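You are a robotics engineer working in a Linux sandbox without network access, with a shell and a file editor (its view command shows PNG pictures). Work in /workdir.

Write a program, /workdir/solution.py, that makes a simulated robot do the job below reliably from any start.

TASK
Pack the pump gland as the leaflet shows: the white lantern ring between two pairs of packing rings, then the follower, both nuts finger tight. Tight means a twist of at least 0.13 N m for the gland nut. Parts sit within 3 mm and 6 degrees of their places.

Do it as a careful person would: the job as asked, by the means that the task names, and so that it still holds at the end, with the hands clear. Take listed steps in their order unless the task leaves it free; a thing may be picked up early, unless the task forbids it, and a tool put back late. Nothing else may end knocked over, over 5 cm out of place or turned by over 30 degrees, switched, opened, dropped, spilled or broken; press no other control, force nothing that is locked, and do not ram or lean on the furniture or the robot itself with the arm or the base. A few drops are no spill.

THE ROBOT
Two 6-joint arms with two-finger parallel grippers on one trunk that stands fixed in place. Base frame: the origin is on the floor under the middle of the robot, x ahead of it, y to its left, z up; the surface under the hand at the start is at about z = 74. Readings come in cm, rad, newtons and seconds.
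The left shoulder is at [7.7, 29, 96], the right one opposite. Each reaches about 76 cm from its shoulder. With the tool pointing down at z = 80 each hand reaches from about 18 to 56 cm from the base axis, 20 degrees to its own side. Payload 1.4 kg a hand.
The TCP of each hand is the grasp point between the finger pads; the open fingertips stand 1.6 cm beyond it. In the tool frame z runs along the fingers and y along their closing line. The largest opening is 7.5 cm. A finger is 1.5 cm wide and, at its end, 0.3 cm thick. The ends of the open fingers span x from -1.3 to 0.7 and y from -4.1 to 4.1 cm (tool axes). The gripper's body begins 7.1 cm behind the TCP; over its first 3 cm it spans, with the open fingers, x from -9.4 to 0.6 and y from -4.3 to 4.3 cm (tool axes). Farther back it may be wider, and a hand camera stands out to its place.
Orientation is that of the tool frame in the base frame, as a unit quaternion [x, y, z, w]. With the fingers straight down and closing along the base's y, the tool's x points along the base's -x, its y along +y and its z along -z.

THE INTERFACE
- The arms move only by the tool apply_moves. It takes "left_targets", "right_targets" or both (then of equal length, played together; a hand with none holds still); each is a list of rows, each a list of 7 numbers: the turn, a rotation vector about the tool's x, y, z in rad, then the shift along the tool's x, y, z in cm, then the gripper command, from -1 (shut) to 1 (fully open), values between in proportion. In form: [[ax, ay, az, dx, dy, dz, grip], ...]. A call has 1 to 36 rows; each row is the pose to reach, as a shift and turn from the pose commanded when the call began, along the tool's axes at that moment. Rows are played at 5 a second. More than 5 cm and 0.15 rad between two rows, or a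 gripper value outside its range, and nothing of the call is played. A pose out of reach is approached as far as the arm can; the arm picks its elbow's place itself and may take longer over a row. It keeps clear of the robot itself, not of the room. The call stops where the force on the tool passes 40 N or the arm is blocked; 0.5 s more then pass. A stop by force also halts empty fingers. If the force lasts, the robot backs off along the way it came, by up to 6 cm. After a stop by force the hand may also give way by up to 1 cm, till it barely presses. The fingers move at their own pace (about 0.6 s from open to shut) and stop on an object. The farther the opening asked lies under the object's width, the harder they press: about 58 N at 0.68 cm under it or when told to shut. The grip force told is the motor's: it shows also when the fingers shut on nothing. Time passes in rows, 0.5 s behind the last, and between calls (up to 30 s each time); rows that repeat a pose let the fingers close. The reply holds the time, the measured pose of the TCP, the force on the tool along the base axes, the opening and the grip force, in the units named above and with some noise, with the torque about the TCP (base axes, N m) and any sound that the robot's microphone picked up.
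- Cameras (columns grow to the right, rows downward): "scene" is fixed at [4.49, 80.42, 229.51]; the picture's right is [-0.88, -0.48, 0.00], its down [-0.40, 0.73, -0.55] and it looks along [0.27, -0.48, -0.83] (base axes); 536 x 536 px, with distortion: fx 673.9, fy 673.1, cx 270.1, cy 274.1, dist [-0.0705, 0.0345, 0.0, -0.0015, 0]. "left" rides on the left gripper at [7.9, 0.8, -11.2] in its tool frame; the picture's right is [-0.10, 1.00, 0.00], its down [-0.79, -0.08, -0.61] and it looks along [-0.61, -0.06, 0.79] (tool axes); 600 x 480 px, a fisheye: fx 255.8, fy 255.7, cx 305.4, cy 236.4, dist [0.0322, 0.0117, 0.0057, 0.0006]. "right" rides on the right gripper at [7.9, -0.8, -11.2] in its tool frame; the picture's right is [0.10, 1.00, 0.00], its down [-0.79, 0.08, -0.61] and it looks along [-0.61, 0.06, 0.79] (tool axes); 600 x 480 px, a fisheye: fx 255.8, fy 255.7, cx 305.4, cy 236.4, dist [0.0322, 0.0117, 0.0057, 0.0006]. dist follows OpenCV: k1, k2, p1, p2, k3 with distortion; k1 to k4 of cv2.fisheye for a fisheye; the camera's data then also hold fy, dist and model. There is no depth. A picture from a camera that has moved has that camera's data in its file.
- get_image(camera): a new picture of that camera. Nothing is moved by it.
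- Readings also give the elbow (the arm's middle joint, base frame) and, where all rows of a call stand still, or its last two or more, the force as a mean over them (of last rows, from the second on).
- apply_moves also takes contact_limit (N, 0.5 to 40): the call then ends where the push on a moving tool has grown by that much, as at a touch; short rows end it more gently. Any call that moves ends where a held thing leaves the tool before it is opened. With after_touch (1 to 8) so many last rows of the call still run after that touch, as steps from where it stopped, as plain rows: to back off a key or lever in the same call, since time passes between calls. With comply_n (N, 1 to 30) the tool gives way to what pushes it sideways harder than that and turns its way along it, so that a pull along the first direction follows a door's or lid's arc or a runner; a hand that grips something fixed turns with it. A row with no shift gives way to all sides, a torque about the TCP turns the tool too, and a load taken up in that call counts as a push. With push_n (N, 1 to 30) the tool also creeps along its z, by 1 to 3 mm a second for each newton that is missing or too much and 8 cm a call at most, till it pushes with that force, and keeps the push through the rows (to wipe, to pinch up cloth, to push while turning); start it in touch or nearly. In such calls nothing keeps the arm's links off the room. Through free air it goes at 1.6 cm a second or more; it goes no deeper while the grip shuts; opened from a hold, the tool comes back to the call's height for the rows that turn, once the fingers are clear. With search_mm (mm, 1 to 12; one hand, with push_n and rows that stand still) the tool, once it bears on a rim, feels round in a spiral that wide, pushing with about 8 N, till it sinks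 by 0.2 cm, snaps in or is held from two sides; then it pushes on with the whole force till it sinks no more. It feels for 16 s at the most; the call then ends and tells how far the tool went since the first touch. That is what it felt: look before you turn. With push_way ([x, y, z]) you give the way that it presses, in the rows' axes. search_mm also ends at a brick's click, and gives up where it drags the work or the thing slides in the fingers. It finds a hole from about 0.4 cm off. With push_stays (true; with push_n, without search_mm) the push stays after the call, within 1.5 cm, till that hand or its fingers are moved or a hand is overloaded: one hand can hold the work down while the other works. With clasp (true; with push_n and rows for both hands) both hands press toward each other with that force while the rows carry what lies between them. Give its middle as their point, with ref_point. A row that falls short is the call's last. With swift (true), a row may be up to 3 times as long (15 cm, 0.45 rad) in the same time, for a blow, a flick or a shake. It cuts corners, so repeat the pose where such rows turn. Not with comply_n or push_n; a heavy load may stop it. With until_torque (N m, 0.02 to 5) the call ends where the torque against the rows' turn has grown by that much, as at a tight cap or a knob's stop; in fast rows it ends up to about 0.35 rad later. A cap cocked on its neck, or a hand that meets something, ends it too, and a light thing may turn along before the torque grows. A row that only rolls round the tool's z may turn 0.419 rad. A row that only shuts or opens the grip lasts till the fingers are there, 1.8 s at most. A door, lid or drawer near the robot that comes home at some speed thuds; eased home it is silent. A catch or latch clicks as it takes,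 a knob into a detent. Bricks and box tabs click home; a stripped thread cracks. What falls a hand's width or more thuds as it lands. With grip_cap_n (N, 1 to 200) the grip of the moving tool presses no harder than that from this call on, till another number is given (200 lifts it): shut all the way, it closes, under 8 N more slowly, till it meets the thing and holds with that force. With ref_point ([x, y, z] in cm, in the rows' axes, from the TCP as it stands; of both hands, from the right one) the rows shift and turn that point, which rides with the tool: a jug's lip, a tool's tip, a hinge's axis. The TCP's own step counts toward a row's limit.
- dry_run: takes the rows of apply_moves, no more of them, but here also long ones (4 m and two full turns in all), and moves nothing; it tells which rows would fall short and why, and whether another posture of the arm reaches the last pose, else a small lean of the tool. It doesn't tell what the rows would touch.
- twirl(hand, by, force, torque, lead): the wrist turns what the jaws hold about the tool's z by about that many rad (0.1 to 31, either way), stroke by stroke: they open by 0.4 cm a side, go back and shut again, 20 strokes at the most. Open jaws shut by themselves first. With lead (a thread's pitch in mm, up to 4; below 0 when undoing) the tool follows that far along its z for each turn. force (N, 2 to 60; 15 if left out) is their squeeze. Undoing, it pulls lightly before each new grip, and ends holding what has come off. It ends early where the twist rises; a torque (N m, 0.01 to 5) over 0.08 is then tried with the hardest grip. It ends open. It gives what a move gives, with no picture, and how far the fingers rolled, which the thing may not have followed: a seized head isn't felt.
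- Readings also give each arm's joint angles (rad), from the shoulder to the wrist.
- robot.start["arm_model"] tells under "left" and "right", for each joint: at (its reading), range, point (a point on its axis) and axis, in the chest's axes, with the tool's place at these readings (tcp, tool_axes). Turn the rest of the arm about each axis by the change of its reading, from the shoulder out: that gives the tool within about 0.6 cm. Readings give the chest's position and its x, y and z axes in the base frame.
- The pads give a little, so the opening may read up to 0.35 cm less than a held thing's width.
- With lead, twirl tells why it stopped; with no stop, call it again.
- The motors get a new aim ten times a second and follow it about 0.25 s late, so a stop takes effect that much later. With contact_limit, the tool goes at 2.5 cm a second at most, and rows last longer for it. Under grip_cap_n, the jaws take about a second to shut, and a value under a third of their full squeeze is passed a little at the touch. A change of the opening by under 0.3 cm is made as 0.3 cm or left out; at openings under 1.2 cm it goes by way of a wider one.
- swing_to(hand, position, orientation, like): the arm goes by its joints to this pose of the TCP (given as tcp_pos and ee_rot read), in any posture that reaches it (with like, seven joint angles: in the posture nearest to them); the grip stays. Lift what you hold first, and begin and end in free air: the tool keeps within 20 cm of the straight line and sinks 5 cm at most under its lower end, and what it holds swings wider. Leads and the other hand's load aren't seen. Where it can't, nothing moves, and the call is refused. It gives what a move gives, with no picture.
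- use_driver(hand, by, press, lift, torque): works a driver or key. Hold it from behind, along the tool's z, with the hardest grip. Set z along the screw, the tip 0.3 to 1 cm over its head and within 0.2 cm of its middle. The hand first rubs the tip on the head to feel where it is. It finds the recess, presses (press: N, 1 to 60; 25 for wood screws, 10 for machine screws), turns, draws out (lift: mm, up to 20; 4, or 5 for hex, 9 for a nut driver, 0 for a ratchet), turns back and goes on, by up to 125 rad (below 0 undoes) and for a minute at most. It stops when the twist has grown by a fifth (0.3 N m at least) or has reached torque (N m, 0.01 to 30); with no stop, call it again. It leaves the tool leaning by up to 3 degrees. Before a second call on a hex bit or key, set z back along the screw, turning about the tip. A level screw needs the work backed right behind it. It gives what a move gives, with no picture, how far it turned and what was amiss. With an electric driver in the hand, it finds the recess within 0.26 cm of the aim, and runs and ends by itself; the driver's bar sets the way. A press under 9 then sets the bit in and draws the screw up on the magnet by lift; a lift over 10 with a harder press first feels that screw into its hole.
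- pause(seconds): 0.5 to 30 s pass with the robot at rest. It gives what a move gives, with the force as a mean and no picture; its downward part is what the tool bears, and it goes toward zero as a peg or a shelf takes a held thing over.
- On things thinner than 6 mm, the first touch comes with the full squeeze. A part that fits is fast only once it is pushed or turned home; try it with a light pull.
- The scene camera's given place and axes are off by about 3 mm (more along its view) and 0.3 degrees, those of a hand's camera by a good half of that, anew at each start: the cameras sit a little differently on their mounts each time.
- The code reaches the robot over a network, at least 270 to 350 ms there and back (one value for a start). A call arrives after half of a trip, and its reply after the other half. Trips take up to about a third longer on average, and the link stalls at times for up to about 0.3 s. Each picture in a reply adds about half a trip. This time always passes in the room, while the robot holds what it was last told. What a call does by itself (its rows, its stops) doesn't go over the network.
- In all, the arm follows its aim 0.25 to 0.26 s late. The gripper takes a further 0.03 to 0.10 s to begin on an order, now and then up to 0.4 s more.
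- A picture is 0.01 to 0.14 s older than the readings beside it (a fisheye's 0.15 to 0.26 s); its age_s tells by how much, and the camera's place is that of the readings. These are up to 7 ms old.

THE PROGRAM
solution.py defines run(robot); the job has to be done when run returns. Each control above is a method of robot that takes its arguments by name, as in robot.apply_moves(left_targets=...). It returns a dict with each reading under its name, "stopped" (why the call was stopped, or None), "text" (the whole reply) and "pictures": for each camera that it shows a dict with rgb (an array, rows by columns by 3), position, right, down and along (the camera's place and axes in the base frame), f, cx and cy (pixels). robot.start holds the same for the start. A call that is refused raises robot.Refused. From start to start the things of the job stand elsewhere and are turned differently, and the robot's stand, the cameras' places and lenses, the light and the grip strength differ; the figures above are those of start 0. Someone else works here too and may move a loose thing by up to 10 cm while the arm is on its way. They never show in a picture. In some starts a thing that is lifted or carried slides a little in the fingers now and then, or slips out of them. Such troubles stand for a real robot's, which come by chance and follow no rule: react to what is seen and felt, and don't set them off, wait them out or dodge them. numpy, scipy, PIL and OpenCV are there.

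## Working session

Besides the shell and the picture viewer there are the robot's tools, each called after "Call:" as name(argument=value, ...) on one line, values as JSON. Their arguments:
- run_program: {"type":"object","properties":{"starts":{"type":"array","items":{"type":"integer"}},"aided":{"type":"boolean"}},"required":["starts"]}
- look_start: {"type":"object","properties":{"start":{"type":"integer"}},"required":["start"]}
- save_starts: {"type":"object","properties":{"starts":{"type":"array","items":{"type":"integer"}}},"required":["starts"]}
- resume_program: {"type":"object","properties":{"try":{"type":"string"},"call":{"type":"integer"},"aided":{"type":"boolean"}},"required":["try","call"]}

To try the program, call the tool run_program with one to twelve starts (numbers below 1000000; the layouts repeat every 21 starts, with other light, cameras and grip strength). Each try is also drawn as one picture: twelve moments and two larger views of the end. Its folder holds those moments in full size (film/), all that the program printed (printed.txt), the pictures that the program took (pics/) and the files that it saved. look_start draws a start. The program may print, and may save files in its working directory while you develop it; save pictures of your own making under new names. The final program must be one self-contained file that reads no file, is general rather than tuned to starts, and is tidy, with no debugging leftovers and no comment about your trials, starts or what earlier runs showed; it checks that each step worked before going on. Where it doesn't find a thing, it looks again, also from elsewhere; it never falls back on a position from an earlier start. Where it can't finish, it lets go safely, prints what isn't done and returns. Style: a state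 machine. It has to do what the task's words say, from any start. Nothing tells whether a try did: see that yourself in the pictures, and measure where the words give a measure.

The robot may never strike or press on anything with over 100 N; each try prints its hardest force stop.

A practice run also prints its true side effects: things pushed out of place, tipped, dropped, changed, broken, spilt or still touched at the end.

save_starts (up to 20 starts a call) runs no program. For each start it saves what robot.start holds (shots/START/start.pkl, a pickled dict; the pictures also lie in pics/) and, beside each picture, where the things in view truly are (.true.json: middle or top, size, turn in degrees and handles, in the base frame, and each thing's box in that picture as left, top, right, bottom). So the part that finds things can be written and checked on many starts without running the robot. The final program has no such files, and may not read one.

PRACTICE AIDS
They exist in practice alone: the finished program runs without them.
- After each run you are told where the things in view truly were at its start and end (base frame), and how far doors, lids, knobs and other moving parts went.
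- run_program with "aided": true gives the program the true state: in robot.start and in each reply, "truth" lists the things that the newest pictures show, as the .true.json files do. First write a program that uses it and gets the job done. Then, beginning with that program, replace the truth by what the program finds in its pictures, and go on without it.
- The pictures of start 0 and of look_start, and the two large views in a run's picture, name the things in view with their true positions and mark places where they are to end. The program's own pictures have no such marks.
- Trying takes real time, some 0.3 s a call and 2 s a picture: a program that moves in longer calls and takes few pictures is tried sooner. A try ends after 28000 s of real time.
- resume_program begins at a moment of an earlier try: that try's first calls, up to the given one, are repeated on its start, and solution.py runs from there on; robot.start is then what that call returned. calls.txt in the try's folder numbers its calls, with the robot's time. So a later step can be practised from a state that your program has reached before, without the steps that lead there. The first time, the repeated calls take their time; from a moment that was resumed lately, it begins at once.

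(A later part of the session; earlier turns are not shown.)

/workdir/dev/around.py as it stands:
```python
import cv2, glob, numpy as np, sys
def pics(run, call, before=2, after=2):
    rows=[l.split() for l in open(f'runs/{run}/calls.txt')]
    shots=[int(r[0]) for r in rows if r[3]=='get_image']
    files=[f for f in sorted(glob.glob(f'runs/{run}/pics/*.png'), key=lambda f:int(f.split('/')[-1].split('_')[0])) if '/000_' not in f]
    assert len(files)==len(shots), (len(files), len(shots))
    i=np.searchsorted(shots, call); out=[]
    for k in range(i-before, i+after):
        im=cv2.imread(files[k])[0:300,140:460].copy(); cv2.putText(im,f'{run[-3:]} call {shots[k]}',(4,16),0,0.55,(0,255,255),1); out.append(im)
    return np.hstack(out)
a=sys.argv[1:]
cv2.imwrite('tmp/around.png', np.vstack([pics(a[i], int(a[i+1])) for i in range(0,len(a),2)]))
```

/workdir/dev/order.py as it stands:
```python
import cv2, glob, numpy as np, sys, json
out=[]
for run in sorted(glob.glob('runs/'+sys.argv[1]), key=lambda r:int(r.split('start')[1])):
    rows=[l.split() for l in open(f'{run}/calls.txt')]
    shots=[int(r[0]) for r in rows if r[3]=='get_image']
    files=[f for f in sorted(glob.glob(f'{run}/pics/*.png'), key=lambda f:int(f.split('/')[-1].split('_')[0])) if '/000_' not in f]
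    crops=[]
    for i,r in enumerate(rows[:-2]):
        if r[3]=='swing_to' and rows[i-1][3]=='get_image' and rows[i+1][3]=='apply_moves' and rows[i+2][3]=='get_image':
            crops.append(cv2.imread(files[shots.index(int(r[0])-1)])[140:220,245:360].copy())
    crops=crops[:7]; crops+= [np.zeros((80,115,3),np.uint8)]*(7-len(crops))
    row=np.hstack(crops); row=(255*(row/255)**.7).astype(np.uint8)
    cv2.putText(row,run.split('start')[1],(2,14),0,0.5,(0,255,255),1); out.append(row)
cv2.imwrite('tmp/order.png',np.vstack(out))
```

Call:
run_program(starts=[400,401,402,403,404,405,406,407,408,409,410,411])

```text
start 400: the program ran to its end; ended at 1072 s after 501 calls; force stops 0; side effects: none; picture: runs/049_start400/film.png
truly, at the start (base frame, cm): packing ring middle [46.4, 2.6, 74.5], turned -64.0 degrees; packing ring middle [43.0, 10.2, 74.5], turned -92.0 degrees; lantern ring middle [57.3, 14.6, 74.7], turned -71.0 degrees; packing ring middle [64.6, 12.5, 74.5], turned -74.0 degrees; packing ring middle [49.1, 21.6, 74.5], turned -57.0 degrees; gland follower middle [58.0, -32.4, 75.3], turned -116.0 degrees; gland nut middle [45.9, -23.5, 74.5], turned -65.0 degrees; gland nut middle [40.0, -39.8, 74.5], turned -52.0 degrees
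truly, at the end (base frame, cm): packing ring middle [54.0, -10.0, 81.3], turned -99.0 degrees; gland follower middle [54.0, -10.0, 83.1], turned -91.0 degrees; gland nut middle [54.0, -5.2, 84.9], turned 48.0 degrees; gland nut middle [54.0, -14.8, 84.9], turned -7.0 degrees
Done; the nuts stand fast at 0.45 and 0.67 N m

start 401: the program ran to its end; ended at 1075 s after 520 calls; force stops 0; side effects: none; picture: runs/049_start401/film.png
truly, at the start (base frame, cm): packing ring middle [39.6, -3.4, 74.5], turned -97.0 degrees; packing ring middle [46.0, 18.6, 74.5], turned -60.0 degrees; lantern ring middle [55.7, 16.6, 74.7], turned -104.0 degrees; packing ring middle [62.3, 4.7, 74.5], turned -69.0 degrees; packing ring middle [53.4, 27.2, 74.5], turned -68.0 degrees; gland follower middle [60.2, -34.0, 75.3], turned -41.0 degrees; gland nut middle [38.3, -18.5, 74.5], turned -127.0 degrees; gland nut middle [45.2, -36.1, 74.5], turned -105.0 degrees
truly, at the end (base frame, cm): packing ring middle [54.0, -10.0, 81.3], turned -80.0 degrees; gland follower middle [54.1, -10.0, 83.1], turned 89.0 degrees; gland nut middle [54.0, -5.2, 84.9], turned -86.0 degrees; gland nut middle [54.0, -14.8, 84.9], turned -117.0 degrees
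Done; the nuts stand fast at 0.52 and 0.69 N m

start 402: the program ran to its end; ended at 1119 s after 529 calls; force stops 0; side effects: none; picture: runs/049_start402/film.png
truly, at the start (base frame, cm): packing ring middle [46.0, 3.8, 74.5], turned -67.0 degrees; packing ring middle [43.2, 19.6, 74.5], turned -119.0 degrees; lantern ring middle [56.3, 10.5, 74.7], turned -79.0 degrees; packing ring middle [63.5, 1.7, 74.5], turned -88.0 degrees; packing ring middle [55.8, 20.0, 74.5], turned -61.0 degrees; gland follower middle [64.2, -34.6, 75.3], turned -83.0 degrees; gland nut middle [48.5, -20.6, 74.5], turned -125.0 degrees; gland nut middle [41.2, -35.9, 74.5], turned -62.0 degrees
truly, at the end (base frame, cm): packing ring middle [54.0, -9.9, 81.3], turned -98.0 degrees; gland follower middle [54.0, -10.0, 83.1], turned 89.0 degrees; gland nut middle [54.0, -14.8, 84.8], turned 144.0 degrees; gland nut middle [54.0, -5.2, 84.9], turned 151.0 degrees
Done; the nuts stand fast at 0.47 and 0.55 N m

start 403: the program ran to its end; ended at 1041 s after 513 calls; force stops 0; side effects: none; picture: runs/049_start403/film.png
truly, at the start (base frame, cm): packing ring middle [33.7, 5.9, 74.5], turned -121.0 degrees; packing ring middle [47.5, 16.3, 74.5], turned -124.0 degrees; lantern ring middle [57.0, 16.4, 74.7], turned -78.0 degrees; packing ring middle [57.5, 5.5, 74.5], turned -127.0 degrees; packing ring middle [58.6, 28.2, 74.5], turned -80.0 degrees; gland follower middle [60.4, -25.0, 75.3], turned -99.0 degrees; gland nut middle [36.5, -28.0, 74.5], turned -70.0 degrees; gland nut middle [50.0, -32.8, 74.5], turned -103.0 degrees
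truly, at the end (base frame, cm): packing ring middle [54.0, -10.0, 81.3], turned -135.0 degrees; gland follower middle [54.1, -10.0, 83.1], turned -91.0 degrees; gland nut middle [54.0, -5.2, 84.9], turned -22.0 degrees; gland nut middle [54.0, -14.8, 84.9], turned -119.0 degrees
the nut isn't where it should be
Done; the nuts stand fast at 0.52 and 0.76 N m

start 404: the program ran to its end; ended at 1113 s after 515 calls; force stops 0; side effects: none; picture: runs/049_start404/film.png
truly, at the start (base frame, cm): packing ring middle [43.3, 7.0, 74.5], turned -100.0 degrees; packing ring middle [35.6, 14.0, 74.5], turned -89.0 degrees; lantern ring middle [54.1, 4.3, 74.7], turned -99.0 degrees; packing ring middle [51.6, 14.5, 74.5], turned -54.0 degrees; packing ring middle [45.8, 23.0, 74.5], turned -98.0 degrees; gland follower middle [56.7, -26.0, 75.3], turned -42.0 degrees; gland nut middle [46.8, -24.4, 74.5], turned -52.0 degrees; gland nut middle [42.5, -34.7, 74.5], turned -59.0 degrees
truly, at the end (base frame, cm): packing ring middle [54.0, -9.9, 81.3], turned -78.0 degrees; gland follower middle [54.0, -10.0, 83.1], turned 89.0 degrees; gland nut middle [54.0, -14.8, 84.8], turned -111.0 degrees; gland nut middle [54.0, -5.2, 84.9], turned -171.0 degrees
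Done; the nuts stand fast at 0.44 and 0.73 N m

start 405: the program ran to its end; ended at 1146 s after 549 calls; force stops 0; side effects: none; picture: runs/049_start405/film.png
truly, at the start (base frame, cm): packing ring middle [47.7, 7.4, 74.5], turned -102.0 degrees; packing ring middle [41.2, 14.7, 74.5], turned -90.0 degrees; lantern ring middle [64.9, 16.8, 74.7], turned -111.0 degrees; packing ring middle [54.3, 11.1, 74.5], turned -88.0 degrees; packing ring middle [55.9, 23.2, 74.5], turned -75.0 degrees; gland follower middle [65.8, -26.2, 75.3], turned -80.0 degrees; gland nut middle [46.1, -33.6, 74.5], turned -71.0 degrees; gland nut middle [50.9, -34.4, 74.5], turned -101.0 degrees
truly, at the end (base frame, cm): packing ring middle [54.0, -9.9, 81.3], turned -113.0 degrees; gland follower middle [54.0, -10.0, 83.1], turned -90.0 degrees; gland nut middle [54.0, -5.2, 84.9], turned 131.0 degrees; gland nut middle [54.0, -14.8, 84.8], turned 110.0 degrees
Done; the nuts stand fast at 0.46 and 0.56 N m

start 406: the program ran to its end; ended at 1218 s after 579 calls; force stops 0; side effects: none; picture: runs/049_start406/film.png
truly, at the start (base frame, cm): packing ring middle [41.9, 3.4, 74.5], turned -54.0 degrees; packing ring middle [44.7, 20.3, 74.5], turned -107.0 degrees; lantern ring middle [52.1, 2.0, 74.7], turned -76.0 degrees; packing ring middle [59.7, 11.2, 74.5], turned -111.0 degrees; packing ring middle [59.7, 27.6, 74.5], turned -115.0 degrees; gland follower middle [55.7, -33.2, 75.3], turned -103.0 degrees; gland nut middle [41.6, -31.0, 74.5], turned -95.0 degrees; gland nut middle [34.8, -34.7, 74.5], turned -95.0 degrees
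truly, at the end (base frame, cm): packing ring middle [54.0, -9.9, 81.3], turned -68.0 degrees; gland follower middle [54.0, -10.0, 83.1], turned -91.0 degrees; gland nut middle [54.0, -5.2, 84.9], turned 93.0 degrees; gland nut middle [54.0, -14.8, 84.8], turned -156.0 degrees
the packing ring isn't where it should be
Done; the nuts stand fast at 0.61 and 0.64 N m

start 407: the program ran to its end; ended at 1143 s after 532 calls; force stops 0; side effects: none; picture: runs/049_start407/film.png
truly, at the start (base frame, cm): packing ring middle [42.2, 8.8, 74.5], turned -124.0 degrees; packing ring middle [39.2, 17.9, 74.5], turned -82.0 degrees; lantern ring middle [58.8, 1.2, 74.7], turned -128.0 degrees; packing ring middle [51.6, 7.6, 74.5], turned -102.0 degrees; packing ring middle [55.7, 17.2, 74.5], turned -118.0 degrees; gland follower middle [55.2, -26.3, 75.3], turned -87.0 degrees; gland nut middle [48.1, -23.1, 74.5], turned -97.0 degrees; gland nut middle [43.2, -30.2, 74.5], turned -110.0 degrees
truly, at the end (base frame, cm): packing ring middle [54.0, -10.0, 81.3], turned -145.0 degrees; gland follower middle [54.0, -10.0, 83.1], turned -91.0 degrees; gland nut middle [54.0, -14.8, 84.8], turned -166.0 degrees; gland nut middle [54.0, -5.2, 84.9], turned 101.0 degrees
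Done; the nuts stand fast at 0.49 and 0.52 N m

start 408: the program ran to its end; ended at 1191 s after 568 calls; force stops 0; side effects: none; picture: runs/049_start408/film.png
truly, at the start (base frame, cm): packing ring middle [45.9, 11.8, 74.5], turned -99.0 degrees; packing ring middle [46.0, 21.5, 74.5], turned -75.0 degrees; lantern ring middle [48.6, 3.1, 74.7], turned -71.0 degrees; packing ring middle [68.4, 10.6, 74.5], turned -106.0 degrees; packing ring middle [59.9, 13.8, 74.5], turned -66.0 degrees; gland follower middle [55.8, -21.9, 75.3], turned -108.0 degrees; gland nut middle [43.1, -19.4, 74.5], turned -96.0 degrees; gland nut middle [54.8, -32.7, 74.5], turned -78.0 degrees
truly, at the end (base frame, cm): packing ring middle [54.0, -9.9, 81.3], turned -116.0 degrees; gland follower middle [54.0, -10.0, 83.1], turned -91.0 degrees; gland nut middle [54.0, -5.2, 85.0], turned -92.0 degrees; gland nut middle [54.0, -14.8, 84.8], turned 129.0 degrees
Done; the nuts stand fast at 0.49 and 0.74 N m

start 409: the program ran to its end; ended at 1118 s after 554 calls; force stops 0; side effects: none; picture: runs/049_start409/film.png
truly, at the start (base frame, cm): packing ring middle [45.5, 2.7, 74.5], turned -65.0 degrees; packing ring middle [53.5, 10.2, 74.5], turned -107.0 degrees; lantern ring middle [58.9, 2.6, 74.7], turned -104.0 degrees; packing ring middle [54.7, 17.0, 74.5], turned -84.0 degrees; packing ring middle [44.9, 17.6, 74.5], turned -110.0 degrees; gland follower middle [59.4, -30.5, 75.3], turned -61.0 degrees; gland nut middle [41.6, -20.4, 74.5], turned -71.0 degrees; gland nut middle [37.0, -35.5, 74.5], turned -116.0 degrees
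truly, at the end (base frame, cm): gland follower middle [54.1, -10.0, 83.1], turned 89.0 degrees; gland nut middle [54.0, -5.2, 84.9], turned -34.0 degrees; gland nut middle [54.0, -14.8, 84.9], turned -71.0 degrees
the nut isn't where it should be
Done; the nuts stand fast at 0.58 and 0.79 N m

start 410: the program ran to its end; ended at 1174 s after 579 calls; force stops 0; side effects: none; picture: runs/049_start410/film.png
truly, at the start (base frame, cm): packing ring middle [37.2, -2.7, 74.5], turned -109.0 degrees; packing ring middle [34.9, 9.2, 74.5], turned -64.0 degrees; lantern ring middle [56.2, 15.4, 74.7], turned -79.0 degrees; packing ring middle [63.2, 0.4, 74.5], turned -117.0 degrees; packing ring middle [46.1, 14.4, 74.5], turned -103.0 degrees; gland follower middle [58.7, -26.3, 75.3], turned -103.0 degrees; gland nut middle [43.3, -27.5, 74.5], turned -124.0 degrees; gland nut middle [44.0, -34.0, 74.5], turned -66.0 degrees
truly, at the end (base frame, cm): packing ring middle [54.0, -10.0, 81.3], turned -144.0 degrees; gland follower middle [54.0, -10.0, 83.1], turned -91.0 degrees; gland nut middle [54.0, -14.8, 84.9], turned -145.0 degrees; gland nut middle [54.0, -5.2, 84.9], turned 137.0 degrees
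the packing ring isn't where it should be
the nut isn't where it should be
Done; the nuts stand fast at 0.47 and 0.51 N m

start 411: the program ran to its end; ended at 1121 s after 568 calls; force stops 0; side effects: none; picture: runs/049_start411/film.png
truly, at the start (base frame, cm): packing ring middle [43.1, 12.0, 74.5], turned -118.0 degrees; packing ring middle [52.9, 16.7, 74.5], turned -80.0 degrees; lantern ring middle [56.0, 7.8, 74.7], turned -57.0 degrees; packing ring middle [63.1, 7.4, 74.5], turned -80.0 degrees; packing ring middle [55.0, 24.4, 74.5], turned -96.0 degrees; gland follower middle [64.1, -35.4, 75.3], turned -89.0 degrees; gland nut middle [51.1, -26.6, 74.5], turned -96.0 degrees; gland nut middle [49.1, -39.7, 74.5], turned -72.0 degrees
truly, at the end (base frame, cm): gland follower middle [54.0, -10.0, 83.1], turned -91.0 degrees; gland nut middle [54.0, -14.8, 84.8], turned -161.0 degrees; gland nut middle [54.0, -5.2, 84.9], turned 100.0 degrees
Done; the nuts stand fast at 0.50 and 0.43 N m
```

```bash
cd /workdir && python dev/order.py '049_*'
```

```text
(no output)
```

View /workdir/tmp/order.png

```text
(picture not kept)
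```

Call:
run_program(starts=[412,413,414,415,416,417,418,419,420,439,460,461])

```text
start 412: the program ran to its end; ended at 1139 s after 556 calls; force stops 0; side effects: none; picture: runs/050_start412/film.png
truly, at the start (base frame, cm): packing ring middle [34.8, 5.4, 74.5], turned -96.0 degrees; packing ring middle [40.1, 20.3, 74.5], turned -90.0 degrees; lantern ring middle [54.8, 9.9, 74.7], turned -108.0 degrees; packing ring middle [65.6, -3.7, 74.5], turned -68.0 degrees; packing ring middle [56.2, 26.2, 74.5], turned -117.0 degrees; gland follower middle [59.7, -36.3, 75.3], turned -47.0 degrees; gland nut middle [48.1, -22.8, 74.5], turned -108.0 degrees; gland nut middle [43.9, -38.5, 74.5], turned -75.0 degrees
truly, at the end (base frame, cm): packing ring middle [54.0, -10.0, 81.3], turned -78.0 degrees; gland follower middle [54.0, -10.0, 83.1], turned 89.0 degrees; gland nut middle [54.0, -5.2, 84.9], turned -30.0 degrees; gland nut middle [54.0, -14.8, 84.9], turned -56.0 degrees
the nut can't be lined up
the fingers don't get round the nut on the stud
Done; the nuts stand fast at 0.58 and 0.77 N m

start 413: the program ran to its end; ended at 1214 s after 582 calls; force stops 0; side effects: none; picture: runs/050_start413/film.png
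truly, at the start (base frame, cm): packing ring middle [41.2, 8.5, 74.5], turned -71.0 degrees; packing ring middle [47.3, 21.0, 74.5], turned -103.0 degrees; lantern ring middle [54.3, 2.8, 74.7], turned -115.0 degrees; packing ring middle [64.5, 11.7, 74.5], turned -110.0 degrees; packing ring middle [54.9, 27.3, 74.5], turned -58.0 degrees; gland follower middle [57.4, -34.1, 75.3], turned -92.0 degrees; gland nut middle [48.9, -22.9, 74.5], turned -98.0 degrees; gland nut middle [51.0, -30.2, 74.5], turned -75.0 degrees
truly, at the end (base frame, cm): packing ring middle [54.0, -9.9, 81.3], turned -135.0 degrees; gland follower middle [54.0, -10.0, 83.1], turned 89.0 degrees; gland nut middle [54.0, -5.2, 84.9], turned 51.0 degrees; gland nut middle [54.0, -14.8, 84.8], turned -101.0 degrees
the right arm was stopped: stopped in row 6 (right hand): the held thing left the tool; the commanded pose is now the measured one
Done; the nuts stand fast at 0.45 and 0.60 N m

start 414: the program ran to its end; ended at 1063 s after 517 calls; force stops 0; side effects: none; picture: runs/050_start414/film.png
truly, at the start (base frame, cm): packing ring middle [48.1, 4.4, 74.5], turned -90.0 degrees; packing ring middle [41.6, 9.6, 74.5], turned -72.0 degrees; lantern ring middle [55.4, 11.1, 74.7], turned -98.0 degrees; packing ring middle [68.5, 4.2, 74.5], turned -78.0 degrees; packing ring middle [55.8, 18.9, 74.5], turned -104.0 degrees; gland follower middle [63.3, -23.0, 75.3], turned -81.0 degrees; gland nut middle [42.1, -25.1, 74.5], turned -87.0 degrees; gland nut middle [55.9, -32.9, 74.5], turned -97.0 degrees
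truly, at the end (base frame, cm): packing ring middle [54.0, -9.9, 81.3], turned -91.0 degrees; gland follower middle [54.0, -10.0, 83.1], turned -91.0 degrees; gland nut middle [54.0, -5.2, 84.9], turned 99.0 degrees; gland nut middle [54.0, -14.8, 84.8], turned 110.0 degrees
Done; the nuts stand fast at 0.45 and 0.54 N m

start 415: the program ran to its end; ended at 1063 s after 506 calls; force stops 0; side effects: none; picture: runs/050_start415/film.png
truly, at the start (base frame, cm): packing ring middle [33.8, 3.6, 74.5], turned -107.0 degrees; packing ring middle [42.9, 22.6, 74.5], turned -81.0 degrees; lantern ring middle [49.9, 3.3, 74.7], turned -71.0 degrees; packing ring middle [52.9, 12.6, 74.5], turned -85.0 degrees; packing ring middle [63.6, 12.9, 74.5], turned -106.0 degrees; gland follower middle [61.7, -36.8, 75.3], turned -43.0 degrees; gland nut middle [39.9, -18.3, 74.5], turned -123.0 degrees; gland nut middle [55.2, -26.8, 74.5], turned -94.0 degrees
truly, at the end (base frame, cm): packing ring middle [54.0, -10.0, 81.3], turned -137.0 degrees; gland follower middle [54.1, -10.0, 83.1], turned 90.0 degrees; gland nut middle [54.0, -5.2, 84.9], turned -75.0 degrees; gland nut middle [54.0, -14.8, 84.9], turned -122.0 degrees
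the packing ring isn't where it should be
Done; the nuts stand fast at 0.45 and 0.61 N m

start 416: the program ran to its end; ended at 1152 s after 542 calls; force stops 0; side effects: none; picture: runs/050_start416/film.png
truly, at the start (base frame, cm): packing ring middle [39.5, 2.9, 74.5], turned -119.0 degrees; packing ring middle [38.5, 15.7, 74.5], turned -110.0 degrees; lantern ring middle [55.8, 7.1, 74.7], turned -80.0 degrees; packing ring middle [61.1, 15.3, 74.5], turned -83.0 degrees; packing ring middle [45.1, 21.1, 74.5], turned -90.0 degrees; gland follower middle [57.8, -38.7, 75.3], turned -71.0 degrees; gland nut middle [37.6, -25.0, 74.5], turned -63.0 degrees; gland nut middle [35.3, -37.7, 74.5], turned -61.0 degrees
truly, at the end (base frame, cm): packing ring middle [54.0, -9.9, 81.3], turned -109.0 degrees; gland follower middle [54.0, -10.0, 83.1], turned 89.0 degrees; gland nut middle [54.0, -14.8, 84.8], turned -151.0 degrees; gland nut middle [54.0, -5.2, 84.9], turned 33.0 degrees
Done; the nuts stand fast at 0.47 and 0.73 N m

start 417: the program ran to its end; ended at 1060 s after 504 calls; force stops 0; side effects: none; picture: runs/050_start417/film.png
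truly, at the start (base frame, cm): packing ring middle [42.8, -1.5, 74.5], turned -124.0 degrees; packing ring middle [42.6, 18.4, 74.5], turned -124.0 degrees; lantern ring middle [54.6, 10.6, 74.7], turned -105.0 degrees; packing ring middle [62.1, 14.5, 74.5], turned -82.0 degrees; packing ring middle [55.8, 27.0, 74.5], turned -62.0 degrees; gland follower middle [62.6, -29.0, 75.3], turned -81.0 degrees; gland nut middle [55.6, -26.3, 74.5], turned -75.0 degrees; gland nut middle [44.0, -40.6, 74.5], turned -86.0 degrees
truly, at the end (base frame, cm): packing ring middle [54.0, -10.0, 81.3], turned -112.0 degrees; gland follower middle [54.0, -10.0, 83.1], turned -91.0 degrees; gland nut middle [54.0, -14.8, 84.9], turned -85.0 degrees; gland nut middle [54.0, -5.2, 84.9], turned 79.0 degrees
Done; the nuts stand fast at 0.45 and 0.57 N m

start 418: the program ran to its end; ended at 1102 s after 531 calls; force stops 0; side effects: none; picture: runs/050_start418/film.png
truly, at the start (base frame, cm): packing ring middle [51.1, -0.7, 74.5], turned -86.0 degrees; packing ring middle [39.2, 0.9, 74.5], turned -124.0 degrees; lantern ring middle [45.6, -7.5, 74.7], turned -103.0 degrees; packing ring middle [62.6, 1.3, 74.5], turned -102.0 degrees; packing ring middle [44.4, 9.9, 74.5], turned -113.0 degrees; gland follower middle [58.9, -41.3, 75.3], turned -81.0 degrees; gland nut middle [55.9, -30.5, 74.5], turned -117.0 degrees; gland nut middle [41.6, -37.2, 74.5], turned -86.0 degrees
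truly, at the end (base frame, cm): packing ring middle [54.0, -20.0, 77.9], turned -101.0 degrees; packing ring middle [54.0, -20.0, 76.9], turned -166.0 degrees; lantern ring middle [54.0, -20.0, 79.1], turned -151.0 degrees; packing ring middle [54.0, -20.0, 81.3], turned -122.0 degrees; packing ring middle [54.0, -20.0, 80.3], turned -151.0 degrees; gland follower middle [54.0, -20.0, 83.1], turned -91.0 degrees; gland nut middle [54.0, -24.8, 84.8], turned 139.0 degrees; gland nut middle [54.0, -15.2, 84.9], turned 83.0 degrees
Done; the nuts stand fast at 0.40 and 0.58 N m

start 419: the program ran to its end; ended at 1355 s after 669 calls; force stops 0; side effects: none; picture: runs/050_start419/film.png
truly, at the start (base frame, cm): packing ring middle [35.2, 6.0, 74.5], turned -78.0 degrees; packing ring middle [34.6, 17.1, 74.5], turned -60.0 degrees; lantern ring middle [55.1, 8.5, 74.7], turned -106.0 degrees; packing ring middle [53.4, 1.6, 74.5], turned -87.0 degrees; packing ring middle [55.2, 25.8, 74.5], turned -88.0 degrees; gland follower middle [64.5, -22.3, 75.3], turned -59.0 degrees; gland nut middle [47.4, -29.4, 74.5], turned -101.0 degrees; gland nut middle [41.6, -31.0, 74.5], turned -101.0 degrees
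truly, at the end (base frame, cm): packing ring middle [54.0, -9.9, 81.3], turned -62.0 degrees; gland follower middle [54.0, -10.0, 83.1], turned 89.0 degrees; gland nut middle [54.0, -14.8, 84.9], turned -146.0 degrees; gland nut middle [54.0, -5.2, 84.9], turned 28.0 degrees
the packing ring isn't where it should be
the lantern ring didn't go over the shaft
the lantern ring didn't go over the shaft
Done; the nuts stand fast at 0.75 and 0.55 N m

start 420: the program ran to its end; ended at 1119 s after 532 calls; force stops 0; side effects: none; picture: runs/050_start420/film.png
truly, at the start (base frame, cm): packing ring middle [53.3, 3.2, 74.5], turned -96.0 degrees; packing ring middle [38.3, 6.1, 74.5], turned -100.0 degrees; lantern ring middle [53.1, 12.6, 74.7], turned -92.0 degrees; packing ring middle [64.9, 2.1, 74.5], turned -87.0 degrees; packing ring middle [46.3, 27.6, 74.5], turned -90.0 degrees; gland follower middle [57.9, -23.3, 75.3], turned -81.0 degrees; gland nut middle [56.0, -34.6, 74.5], turned -100.0 degrees; gland nut middle [60.6, -41.4, 74.5], turned -109.0 degrees
truly, at the end (base frame, cm): packing ring middle [54.0, -10.0, 81.3], turned -97.0 degrees; gland follower middle [54.1, -10.0, 83.1], turned -91.0 degrees; gland nut middle [54.0, -5.2, 84.9], turned -31.0 degrees; gland nut middle [54.0, -14.8, 84.9], turned -130.0 degrees
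the nut hasn't caught the thread
the nut hasn't caught the thread
the right arm was stopped: stopped in row 5 (right hand): the held thing left the tool; the commanded pose is now the measured one
Done; the nuts stand fast at 0.49 and 0.66 N m

start 439: the program ran to its end; ended at 1051 s after 518 calls; force stops 0; side effects: none; picture: runs/050_start439/film.png
truly, at the start (base frame, cm): packing ring middle [51.1, -0.7, 74.5], turned -86.0 degrees; packing ring middle [39.2, 0.9, 74.5], turned -124.0 degrees; lantern ring middle [45.6, -7.5, 74.7], turned -103.0 degrees; packing ring middle [62.6, 1.3, 74.5], turned -102.0 degrees; packing ring middle [44.4, 9.9, 74.5], turned -113.0 degrees; gland follower middle [58.9, -41.3, 75.3], turned -81.0 degrees; gland nut middle [55.9, -30.5, 74.5], turned -117.0 degrees; gland nut middle [41.6, -37.2, 74.5], turned -86.0 degrees
truly, at the end (base frame, cm): packing ring middle [54.0, -20.0, 77.9], turned -110.0 degrees; packing ring middle [54.0, -20.0, 76.9], turned -164.0 degrees; lantern ring middle [54.0, -20.0, 79.1], turned -157.0 degrees; packing ring middle [54.0, -20.0, 81.3], turned -122.0 degrees; packing ring middle [54.0, -20.0, 80.3], turned -148.0 degrees; gland follower middle [54.0, -20.1, 83.1], turned -91.0 degrees; gland nut middle [54.0, -24.8, 84.8], turned 113.0 degrees; gland nut middle [54.0, -15.2, 84.9], turned 73.0 degrees
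Done; the nuts stand fast at 0.48 and 0.52 N m

start 460: the program ran to its end; ended at 1214 s after 586 calls; force stops 0; side effects: none; picture: runs/050_start460/film.png
truly, at the start (base frame, cm): packing ring middle [51.1, -0.7, 74.5], turned -86.0 degrees; packing ring middle [39.2, 0.9, 74.5], turned -124.0 degrees; lantern ring middle [45.6, -7.5, 74.7], turned -103.0 degrees; packing ring middle [62.6, 1.3, 74.5], turned -102.0 degrees; packing ring middle [44.4, 10.0, 74.5], turned -113.0 degrees; gland follower middle [58.9, -41.3, 75.3], turned -81.0 degrees; gland nut middle [55.9, -30.5, 74.5], turned -117.0 degrees; gland nut middle [41.6, -37.2, 74.5], turned -86.0 degrees
truly, at the end (base frame, cm): packing ring middle [54.0, -19.9, 76.9], turned -105.0 degrees; packing ring middle [54.0, -19.9, 80.3], turned -159.0 degrees; lantern ring middle [54.0, -20.0, 79.1], turned -150.0 degrees; packing ring middle [54.0, -19.9, 81.3], turned -121.0 degrees; packing ring middle [54.0, -20.0, 77.9], turned -165.0 degrees; gland follower middle [54.0, -20.0, 83.1], turned -91.0 degrees; gland nut middle [54.0, -24.8, 84.8], turned 119.0 degrees; gland nut middle [54.0, -15.2, 84.9], turned 32.0 degrees
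the packing ring isn't where it should be
the packing ring isn't where it should be
the packing ring isn't where it should be
the packing ring isn't where it should be
Done; the nuts stand fast at 0.46 and 0.62 N m

start 461: the program ran to its end; ended at 1406 s after 622 calls; force stops 0; side effects: none; picture: runs/050_start461/film.png
truly, at the start (base frame, cm): packing ring middle [35.2, 6.0, 74.5], turned -78.0 degrees; packing ring middle [34.6, 17.1, 74.5], turned -60.0 degrees; lantern ring middle [55.1, 8.5, 74.7], turned -106.0 degrees; packing ring middle [53.4, 1.6, 74.5], turned -87.0 degrees; packing ring middle [55.2, 25.8, 74.5], turned -88.0 degrees; gland follower middle [64.5, -22.3, 75.3], turned -59.0 degrees; gland nut middle [47.4, -29.4, 74.5], turned -101.0 degrees; gland nut middle [41.6, -31.0, 74.5], turned -101.0 degrees
truly, at the end (base frame, cm): packing ring middle [54.0, -10.0, 81.3], turned -68.0 degrees; gland follower middle [54.1, -10.0, 83.1], turned 89.0 degrees; gland nut middle [54.0, -14.8, 84.9], turned -117.0 degrees; gland nut middle [54.0, -5.2, 84.9], turned 34.0 degrees
Done; the nuts stand fast at 0.48 and 0.76 N m
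```

```bash
cd /workdir && cmp solution.py tmp/final_v5.py && echo same; python dev/order.py '050_*'; for s in 412 413 419 420 460 461; do echo -n "$s: "; awk '{printf "%s", ($4=="swing_to"? "S("$1")": $4=="get_image"? "i":"m")} END{print ""}' runs/050_start$s/calls.txt; done
```

```text
same
412: mmimS(5)mimS(9)mimmimimimimmimimimimiS(32)mimmS(37)mimmimimmimimmimmmimmmimmmimmimimiS(72)mimmimmimimmmimimmimmmimmmimmimimiS(107)mimmimmimimmmimimmimimimiS(133)mimmimmimimimmimmmimmmimmmimmmimimiS(169)mimmS(174)mimmimimmimimmimmmimmmimmmimmimimimimimS(214)mS(216)mmimmimimmimimmimmmimmmimmmimimmmimmmimmimmmS(261)mmimmimmmimimmimmimmmimmmimmmimmmimmmimmimimmmimmimimmimiS(319)mmmimmimmimmimimmmmimimmimimmiS(350)mmmimmimimimmimmmimimmmimimmimmimmmmmmimmmimmmimmmimmmimmmimmmimmimimmimimmimimmimimmiS(437)mmimmmmmmmmmmmmmmmmmmmmmmimmmmmmmmmmmmmmmmmmmmmimmmmmmmmmmmmmS(499)mmmimmimmmmmmmmmmmmmmmmmmmmmS(528)mmmimmimmmmS(540)mmmimmimmmmmS(553)mmm
413: mmimS(5)mimS(9)mimmimimmmimimmimmmimmmimimiS(38)mimmS(43)mimmimimmimimmimmmimmmimimiS(71)mimmimmimimmmimimmimmmimmmimimiS(103)mimmimmimimimimmimmmimmmimimiS(133)mimmimmimimmimimmimimmmimmmimimiS(166)mimmS(171)mimmimimmmimimS(186)imimmimimmimimmimS(204)mmmimmimimmmimimmmimS(225)mmmmimimS(234)mimS(238)mimmimimmmimimmimimmmimmmimimimimimS(274)mmmimmimimimimmimmmimimmimmimmmimmmimmmimmmimmmimmmimmmimmimimmimimmimimmimimmiS(354)mmmimmimimmmimimmimmmimmmimimmimmimmmmmmimmmmmimmmimmmimmmimmmimmmimmimimmimimmimimmimimmiS(445)mmimmmmmmmmmmmmmmmmmmmmimmmmmmmmmmmmmmmmmmmimmmmmmmmmmmmmmmmmmmimmmmmS(515)mmmimmimmmmmmmmmmmmmmmmmmmmmimmmmmmmmS(553)mmmimmimmmmS(565)mmmimmimmmmmmS(579)mmm
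419: mmimS(5)mimS(9)mimmimimmimimmimimmmimmmimmmimimiS(43)mimmimmiS(52)mimS(56)mimmimimimimmimimmmimmimimiS(84)mimmimmimimmmimimmimmimmmimmmimiS(117)mmimmmimiS(127)mmimmimmmimimiS(142)mimmimmimimmmimimmimimmmimmmimimiS(176)mimmimmimimmmimimmimmmimmimimimiS(209)mimmmmimmS(219)mimimimS(227)mimS(231)mimimS(237)mimS(241)mimimmmimS(251)mimS(255)mimmimimmmimimmimS(273)mmmimmimimmimimmimmmimmmimimimimimS(308)mmmimmimimmimimmimmmimmmimmmimmimmmimmmimimmimmimmmimmmimmmmmmimmmimmmimmmimmimimmimimmimimmimimmmmmimimmiS(415)mmmimmimimimimmimmmimmmimimimmimmimmmimmmimmmimimmmimmmmmimmmimmimimmimimmimimmimimmimimmiS(506)mmimmmmmmmmmmmmmmmmmmmmmmimmmmmmmmmmmmmmmmmmmmmimmmmmmmmmmmmmmmmmmmmmmimmS(580)mmmimmimmmmmmmmmmmmmmmmmmmmmmimmmimmmmmmmmmmmmmmmmmmmmmmimmmmmS(643)mmmimmimmS(653)mmmimmimmmmmS(666)mmm
420: mmimS(5)mimS(9)mimmimimmimimmimmmimmmimimimiS(39)mimmS(44)mimmimimmimimmimimmmimmmimimiS(74)mimmimmimimmmimimmimmmimimiS(102)mimmS(107)mimmimimmmimimmimmmimmmimimiS(136)mimmS(141)mimmimimmmimimmimimmmimimiS(168)mimmS(173)mimmimimmmimimmimmmimmmimimimimimS(207)mmmimmimimimimmimmmimmimimmimimmiS(241)mmimimmmimmmimimmiS(260)mS(262)mmimmimmmimmmmimmmmmmimmmimmmimmmimmmimmmimmimimmimimmimimmimimmimimmiS(333)mmmimmimimmmimimmimimimimmimmimmmmimmmimmmimmmimmmimmmimmimimmimimmimimmimimmimimmiS(417)mmimmmmmmmmmmmmmmmmmmmimmmmmmmmmmmmmmmmmmmimmmmmmmmmmmmmmmS(476)mmmimmimmmmmmmmmmmmmmmmmmmS(503)mmmimmimmmmmS(516)mmmimmimmmmmS(529)mmm
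460: mmimS(5)mimS(9)mimmiS(15)mimimmimiS(25)mimimmimimmmimimmimmmimmmimimiS(56)mimmimmimiS(67)mimimmimimmmimimmimmimmmimimiS(97)mimmimmimimimimmimmmimmmimimiS(127)mimmimmimimmmimimmimimmimimiS(156)mimmimmimimmiS(170)mimimmimimmmimimmimmimmmimimiS(200)mimmmmimmimmimimmmimimmimmmimmmimimimimimimS(244)mmmimmimimmmimimmimmmimmmimmmimimmimmimmmmmmimmmimmmimmmimmmimmmimmmimmimimmimimmimimmimimmiS(337)mmmimmimimmmimimmimmimmimimmimmimmmimmmimmmimmmimmmmmmimmmmmimimmmmmimimmimimmimimmimimmiS(427)mmimmmmmmmmmmmmmmmmmmmimmmmmmmmmmmmmmmmmmmmmmimmmmmmmmmmmmmmmmmmmmmimmmmmmmmmmmmmmmmmmmimmmmmS(521)mmmimmimmmmmmmmmmmmmmmmmmmimmmmmmmmmS(558)mmmimmimmmmS(570)mmmimmimmmmmS(583)mmm
461: mmimS(5)mimS(9)mimmimimmimimmimmmimmmimimiS(37)mimmimmimimmmimimmimimmmimmimimiS(70)mimmS(75)mimmimimimimmimimmimimimiS(101)mimmimmimimimimmimmmimmmimmmimmmimimiS(139)mimmimmimimmmimimmimmimmmimimiS(170)mimmS(175)mimimimS(183)mimS(187)mimimS(193)mimS(197)mimimS(203)mimS(207)mimimS(213)mimS(217)mimimimS(225)mimS(229)mimimimS(237)mimS(241)mimimS(247)mimS(251)mimimS(257)mimS(261)mimimimS(269)mimS(273)mimimmimimmmimimmimS(293)mmmimmimimmmimimmimmmimimimimimS(325)mmmimmimimmmimimmimmmimmmimimmimmimmmmimmmimmmimmmimmmimmmimmimimmimimmimimmimimmimimmmmmimimmiS(421)mmmimmimimmmimimmimmmimmmimmmimimmimmimmmimmmimmmimmmimmmimmmimmimimmimimmimimmimimmimimmiS(512)mmimmmmmmmmmmmmmmmmmmmimmmmmmmmmmmmmmmmmmmimmmmmmmmmmmmmS(569)mmmimmimmmmmmmmmmmmmmmmmS(594)mmmimmimmmmS(606)mmmimmimmmmmS(619)mmm
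```

View /workdir/tmp/order.png

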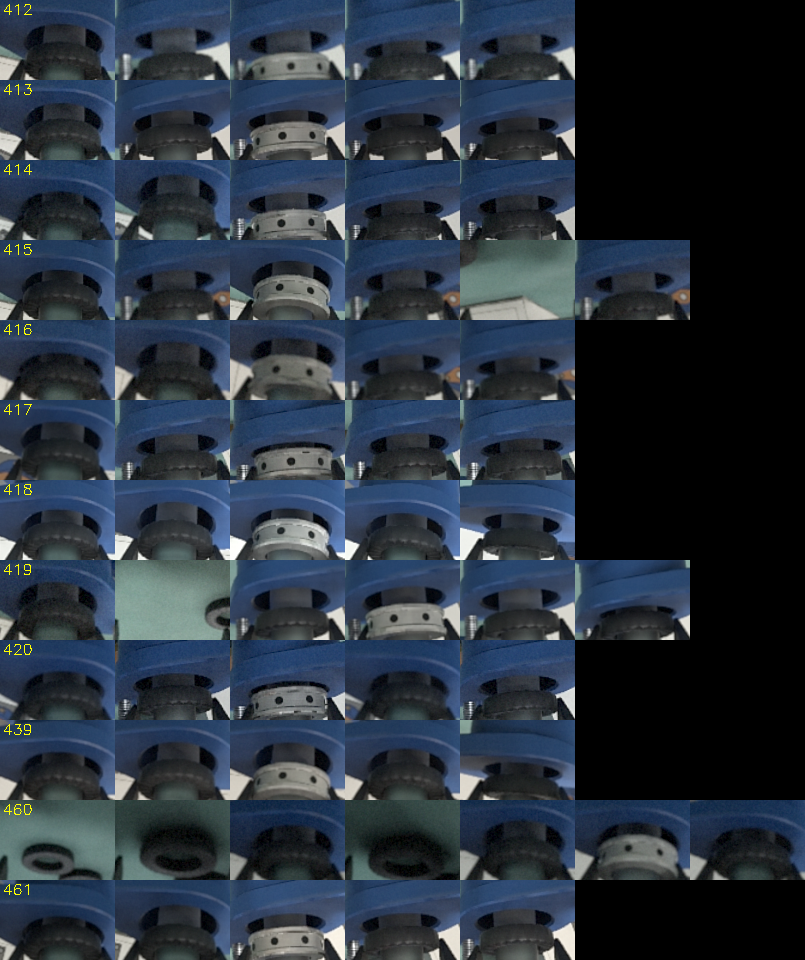

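```bash
cd /workdir && python dev/around.py 050_start413 186 050_start420 241 050_start420 261 050_start412 261 050_start412 350
```

```text
(no output)
```

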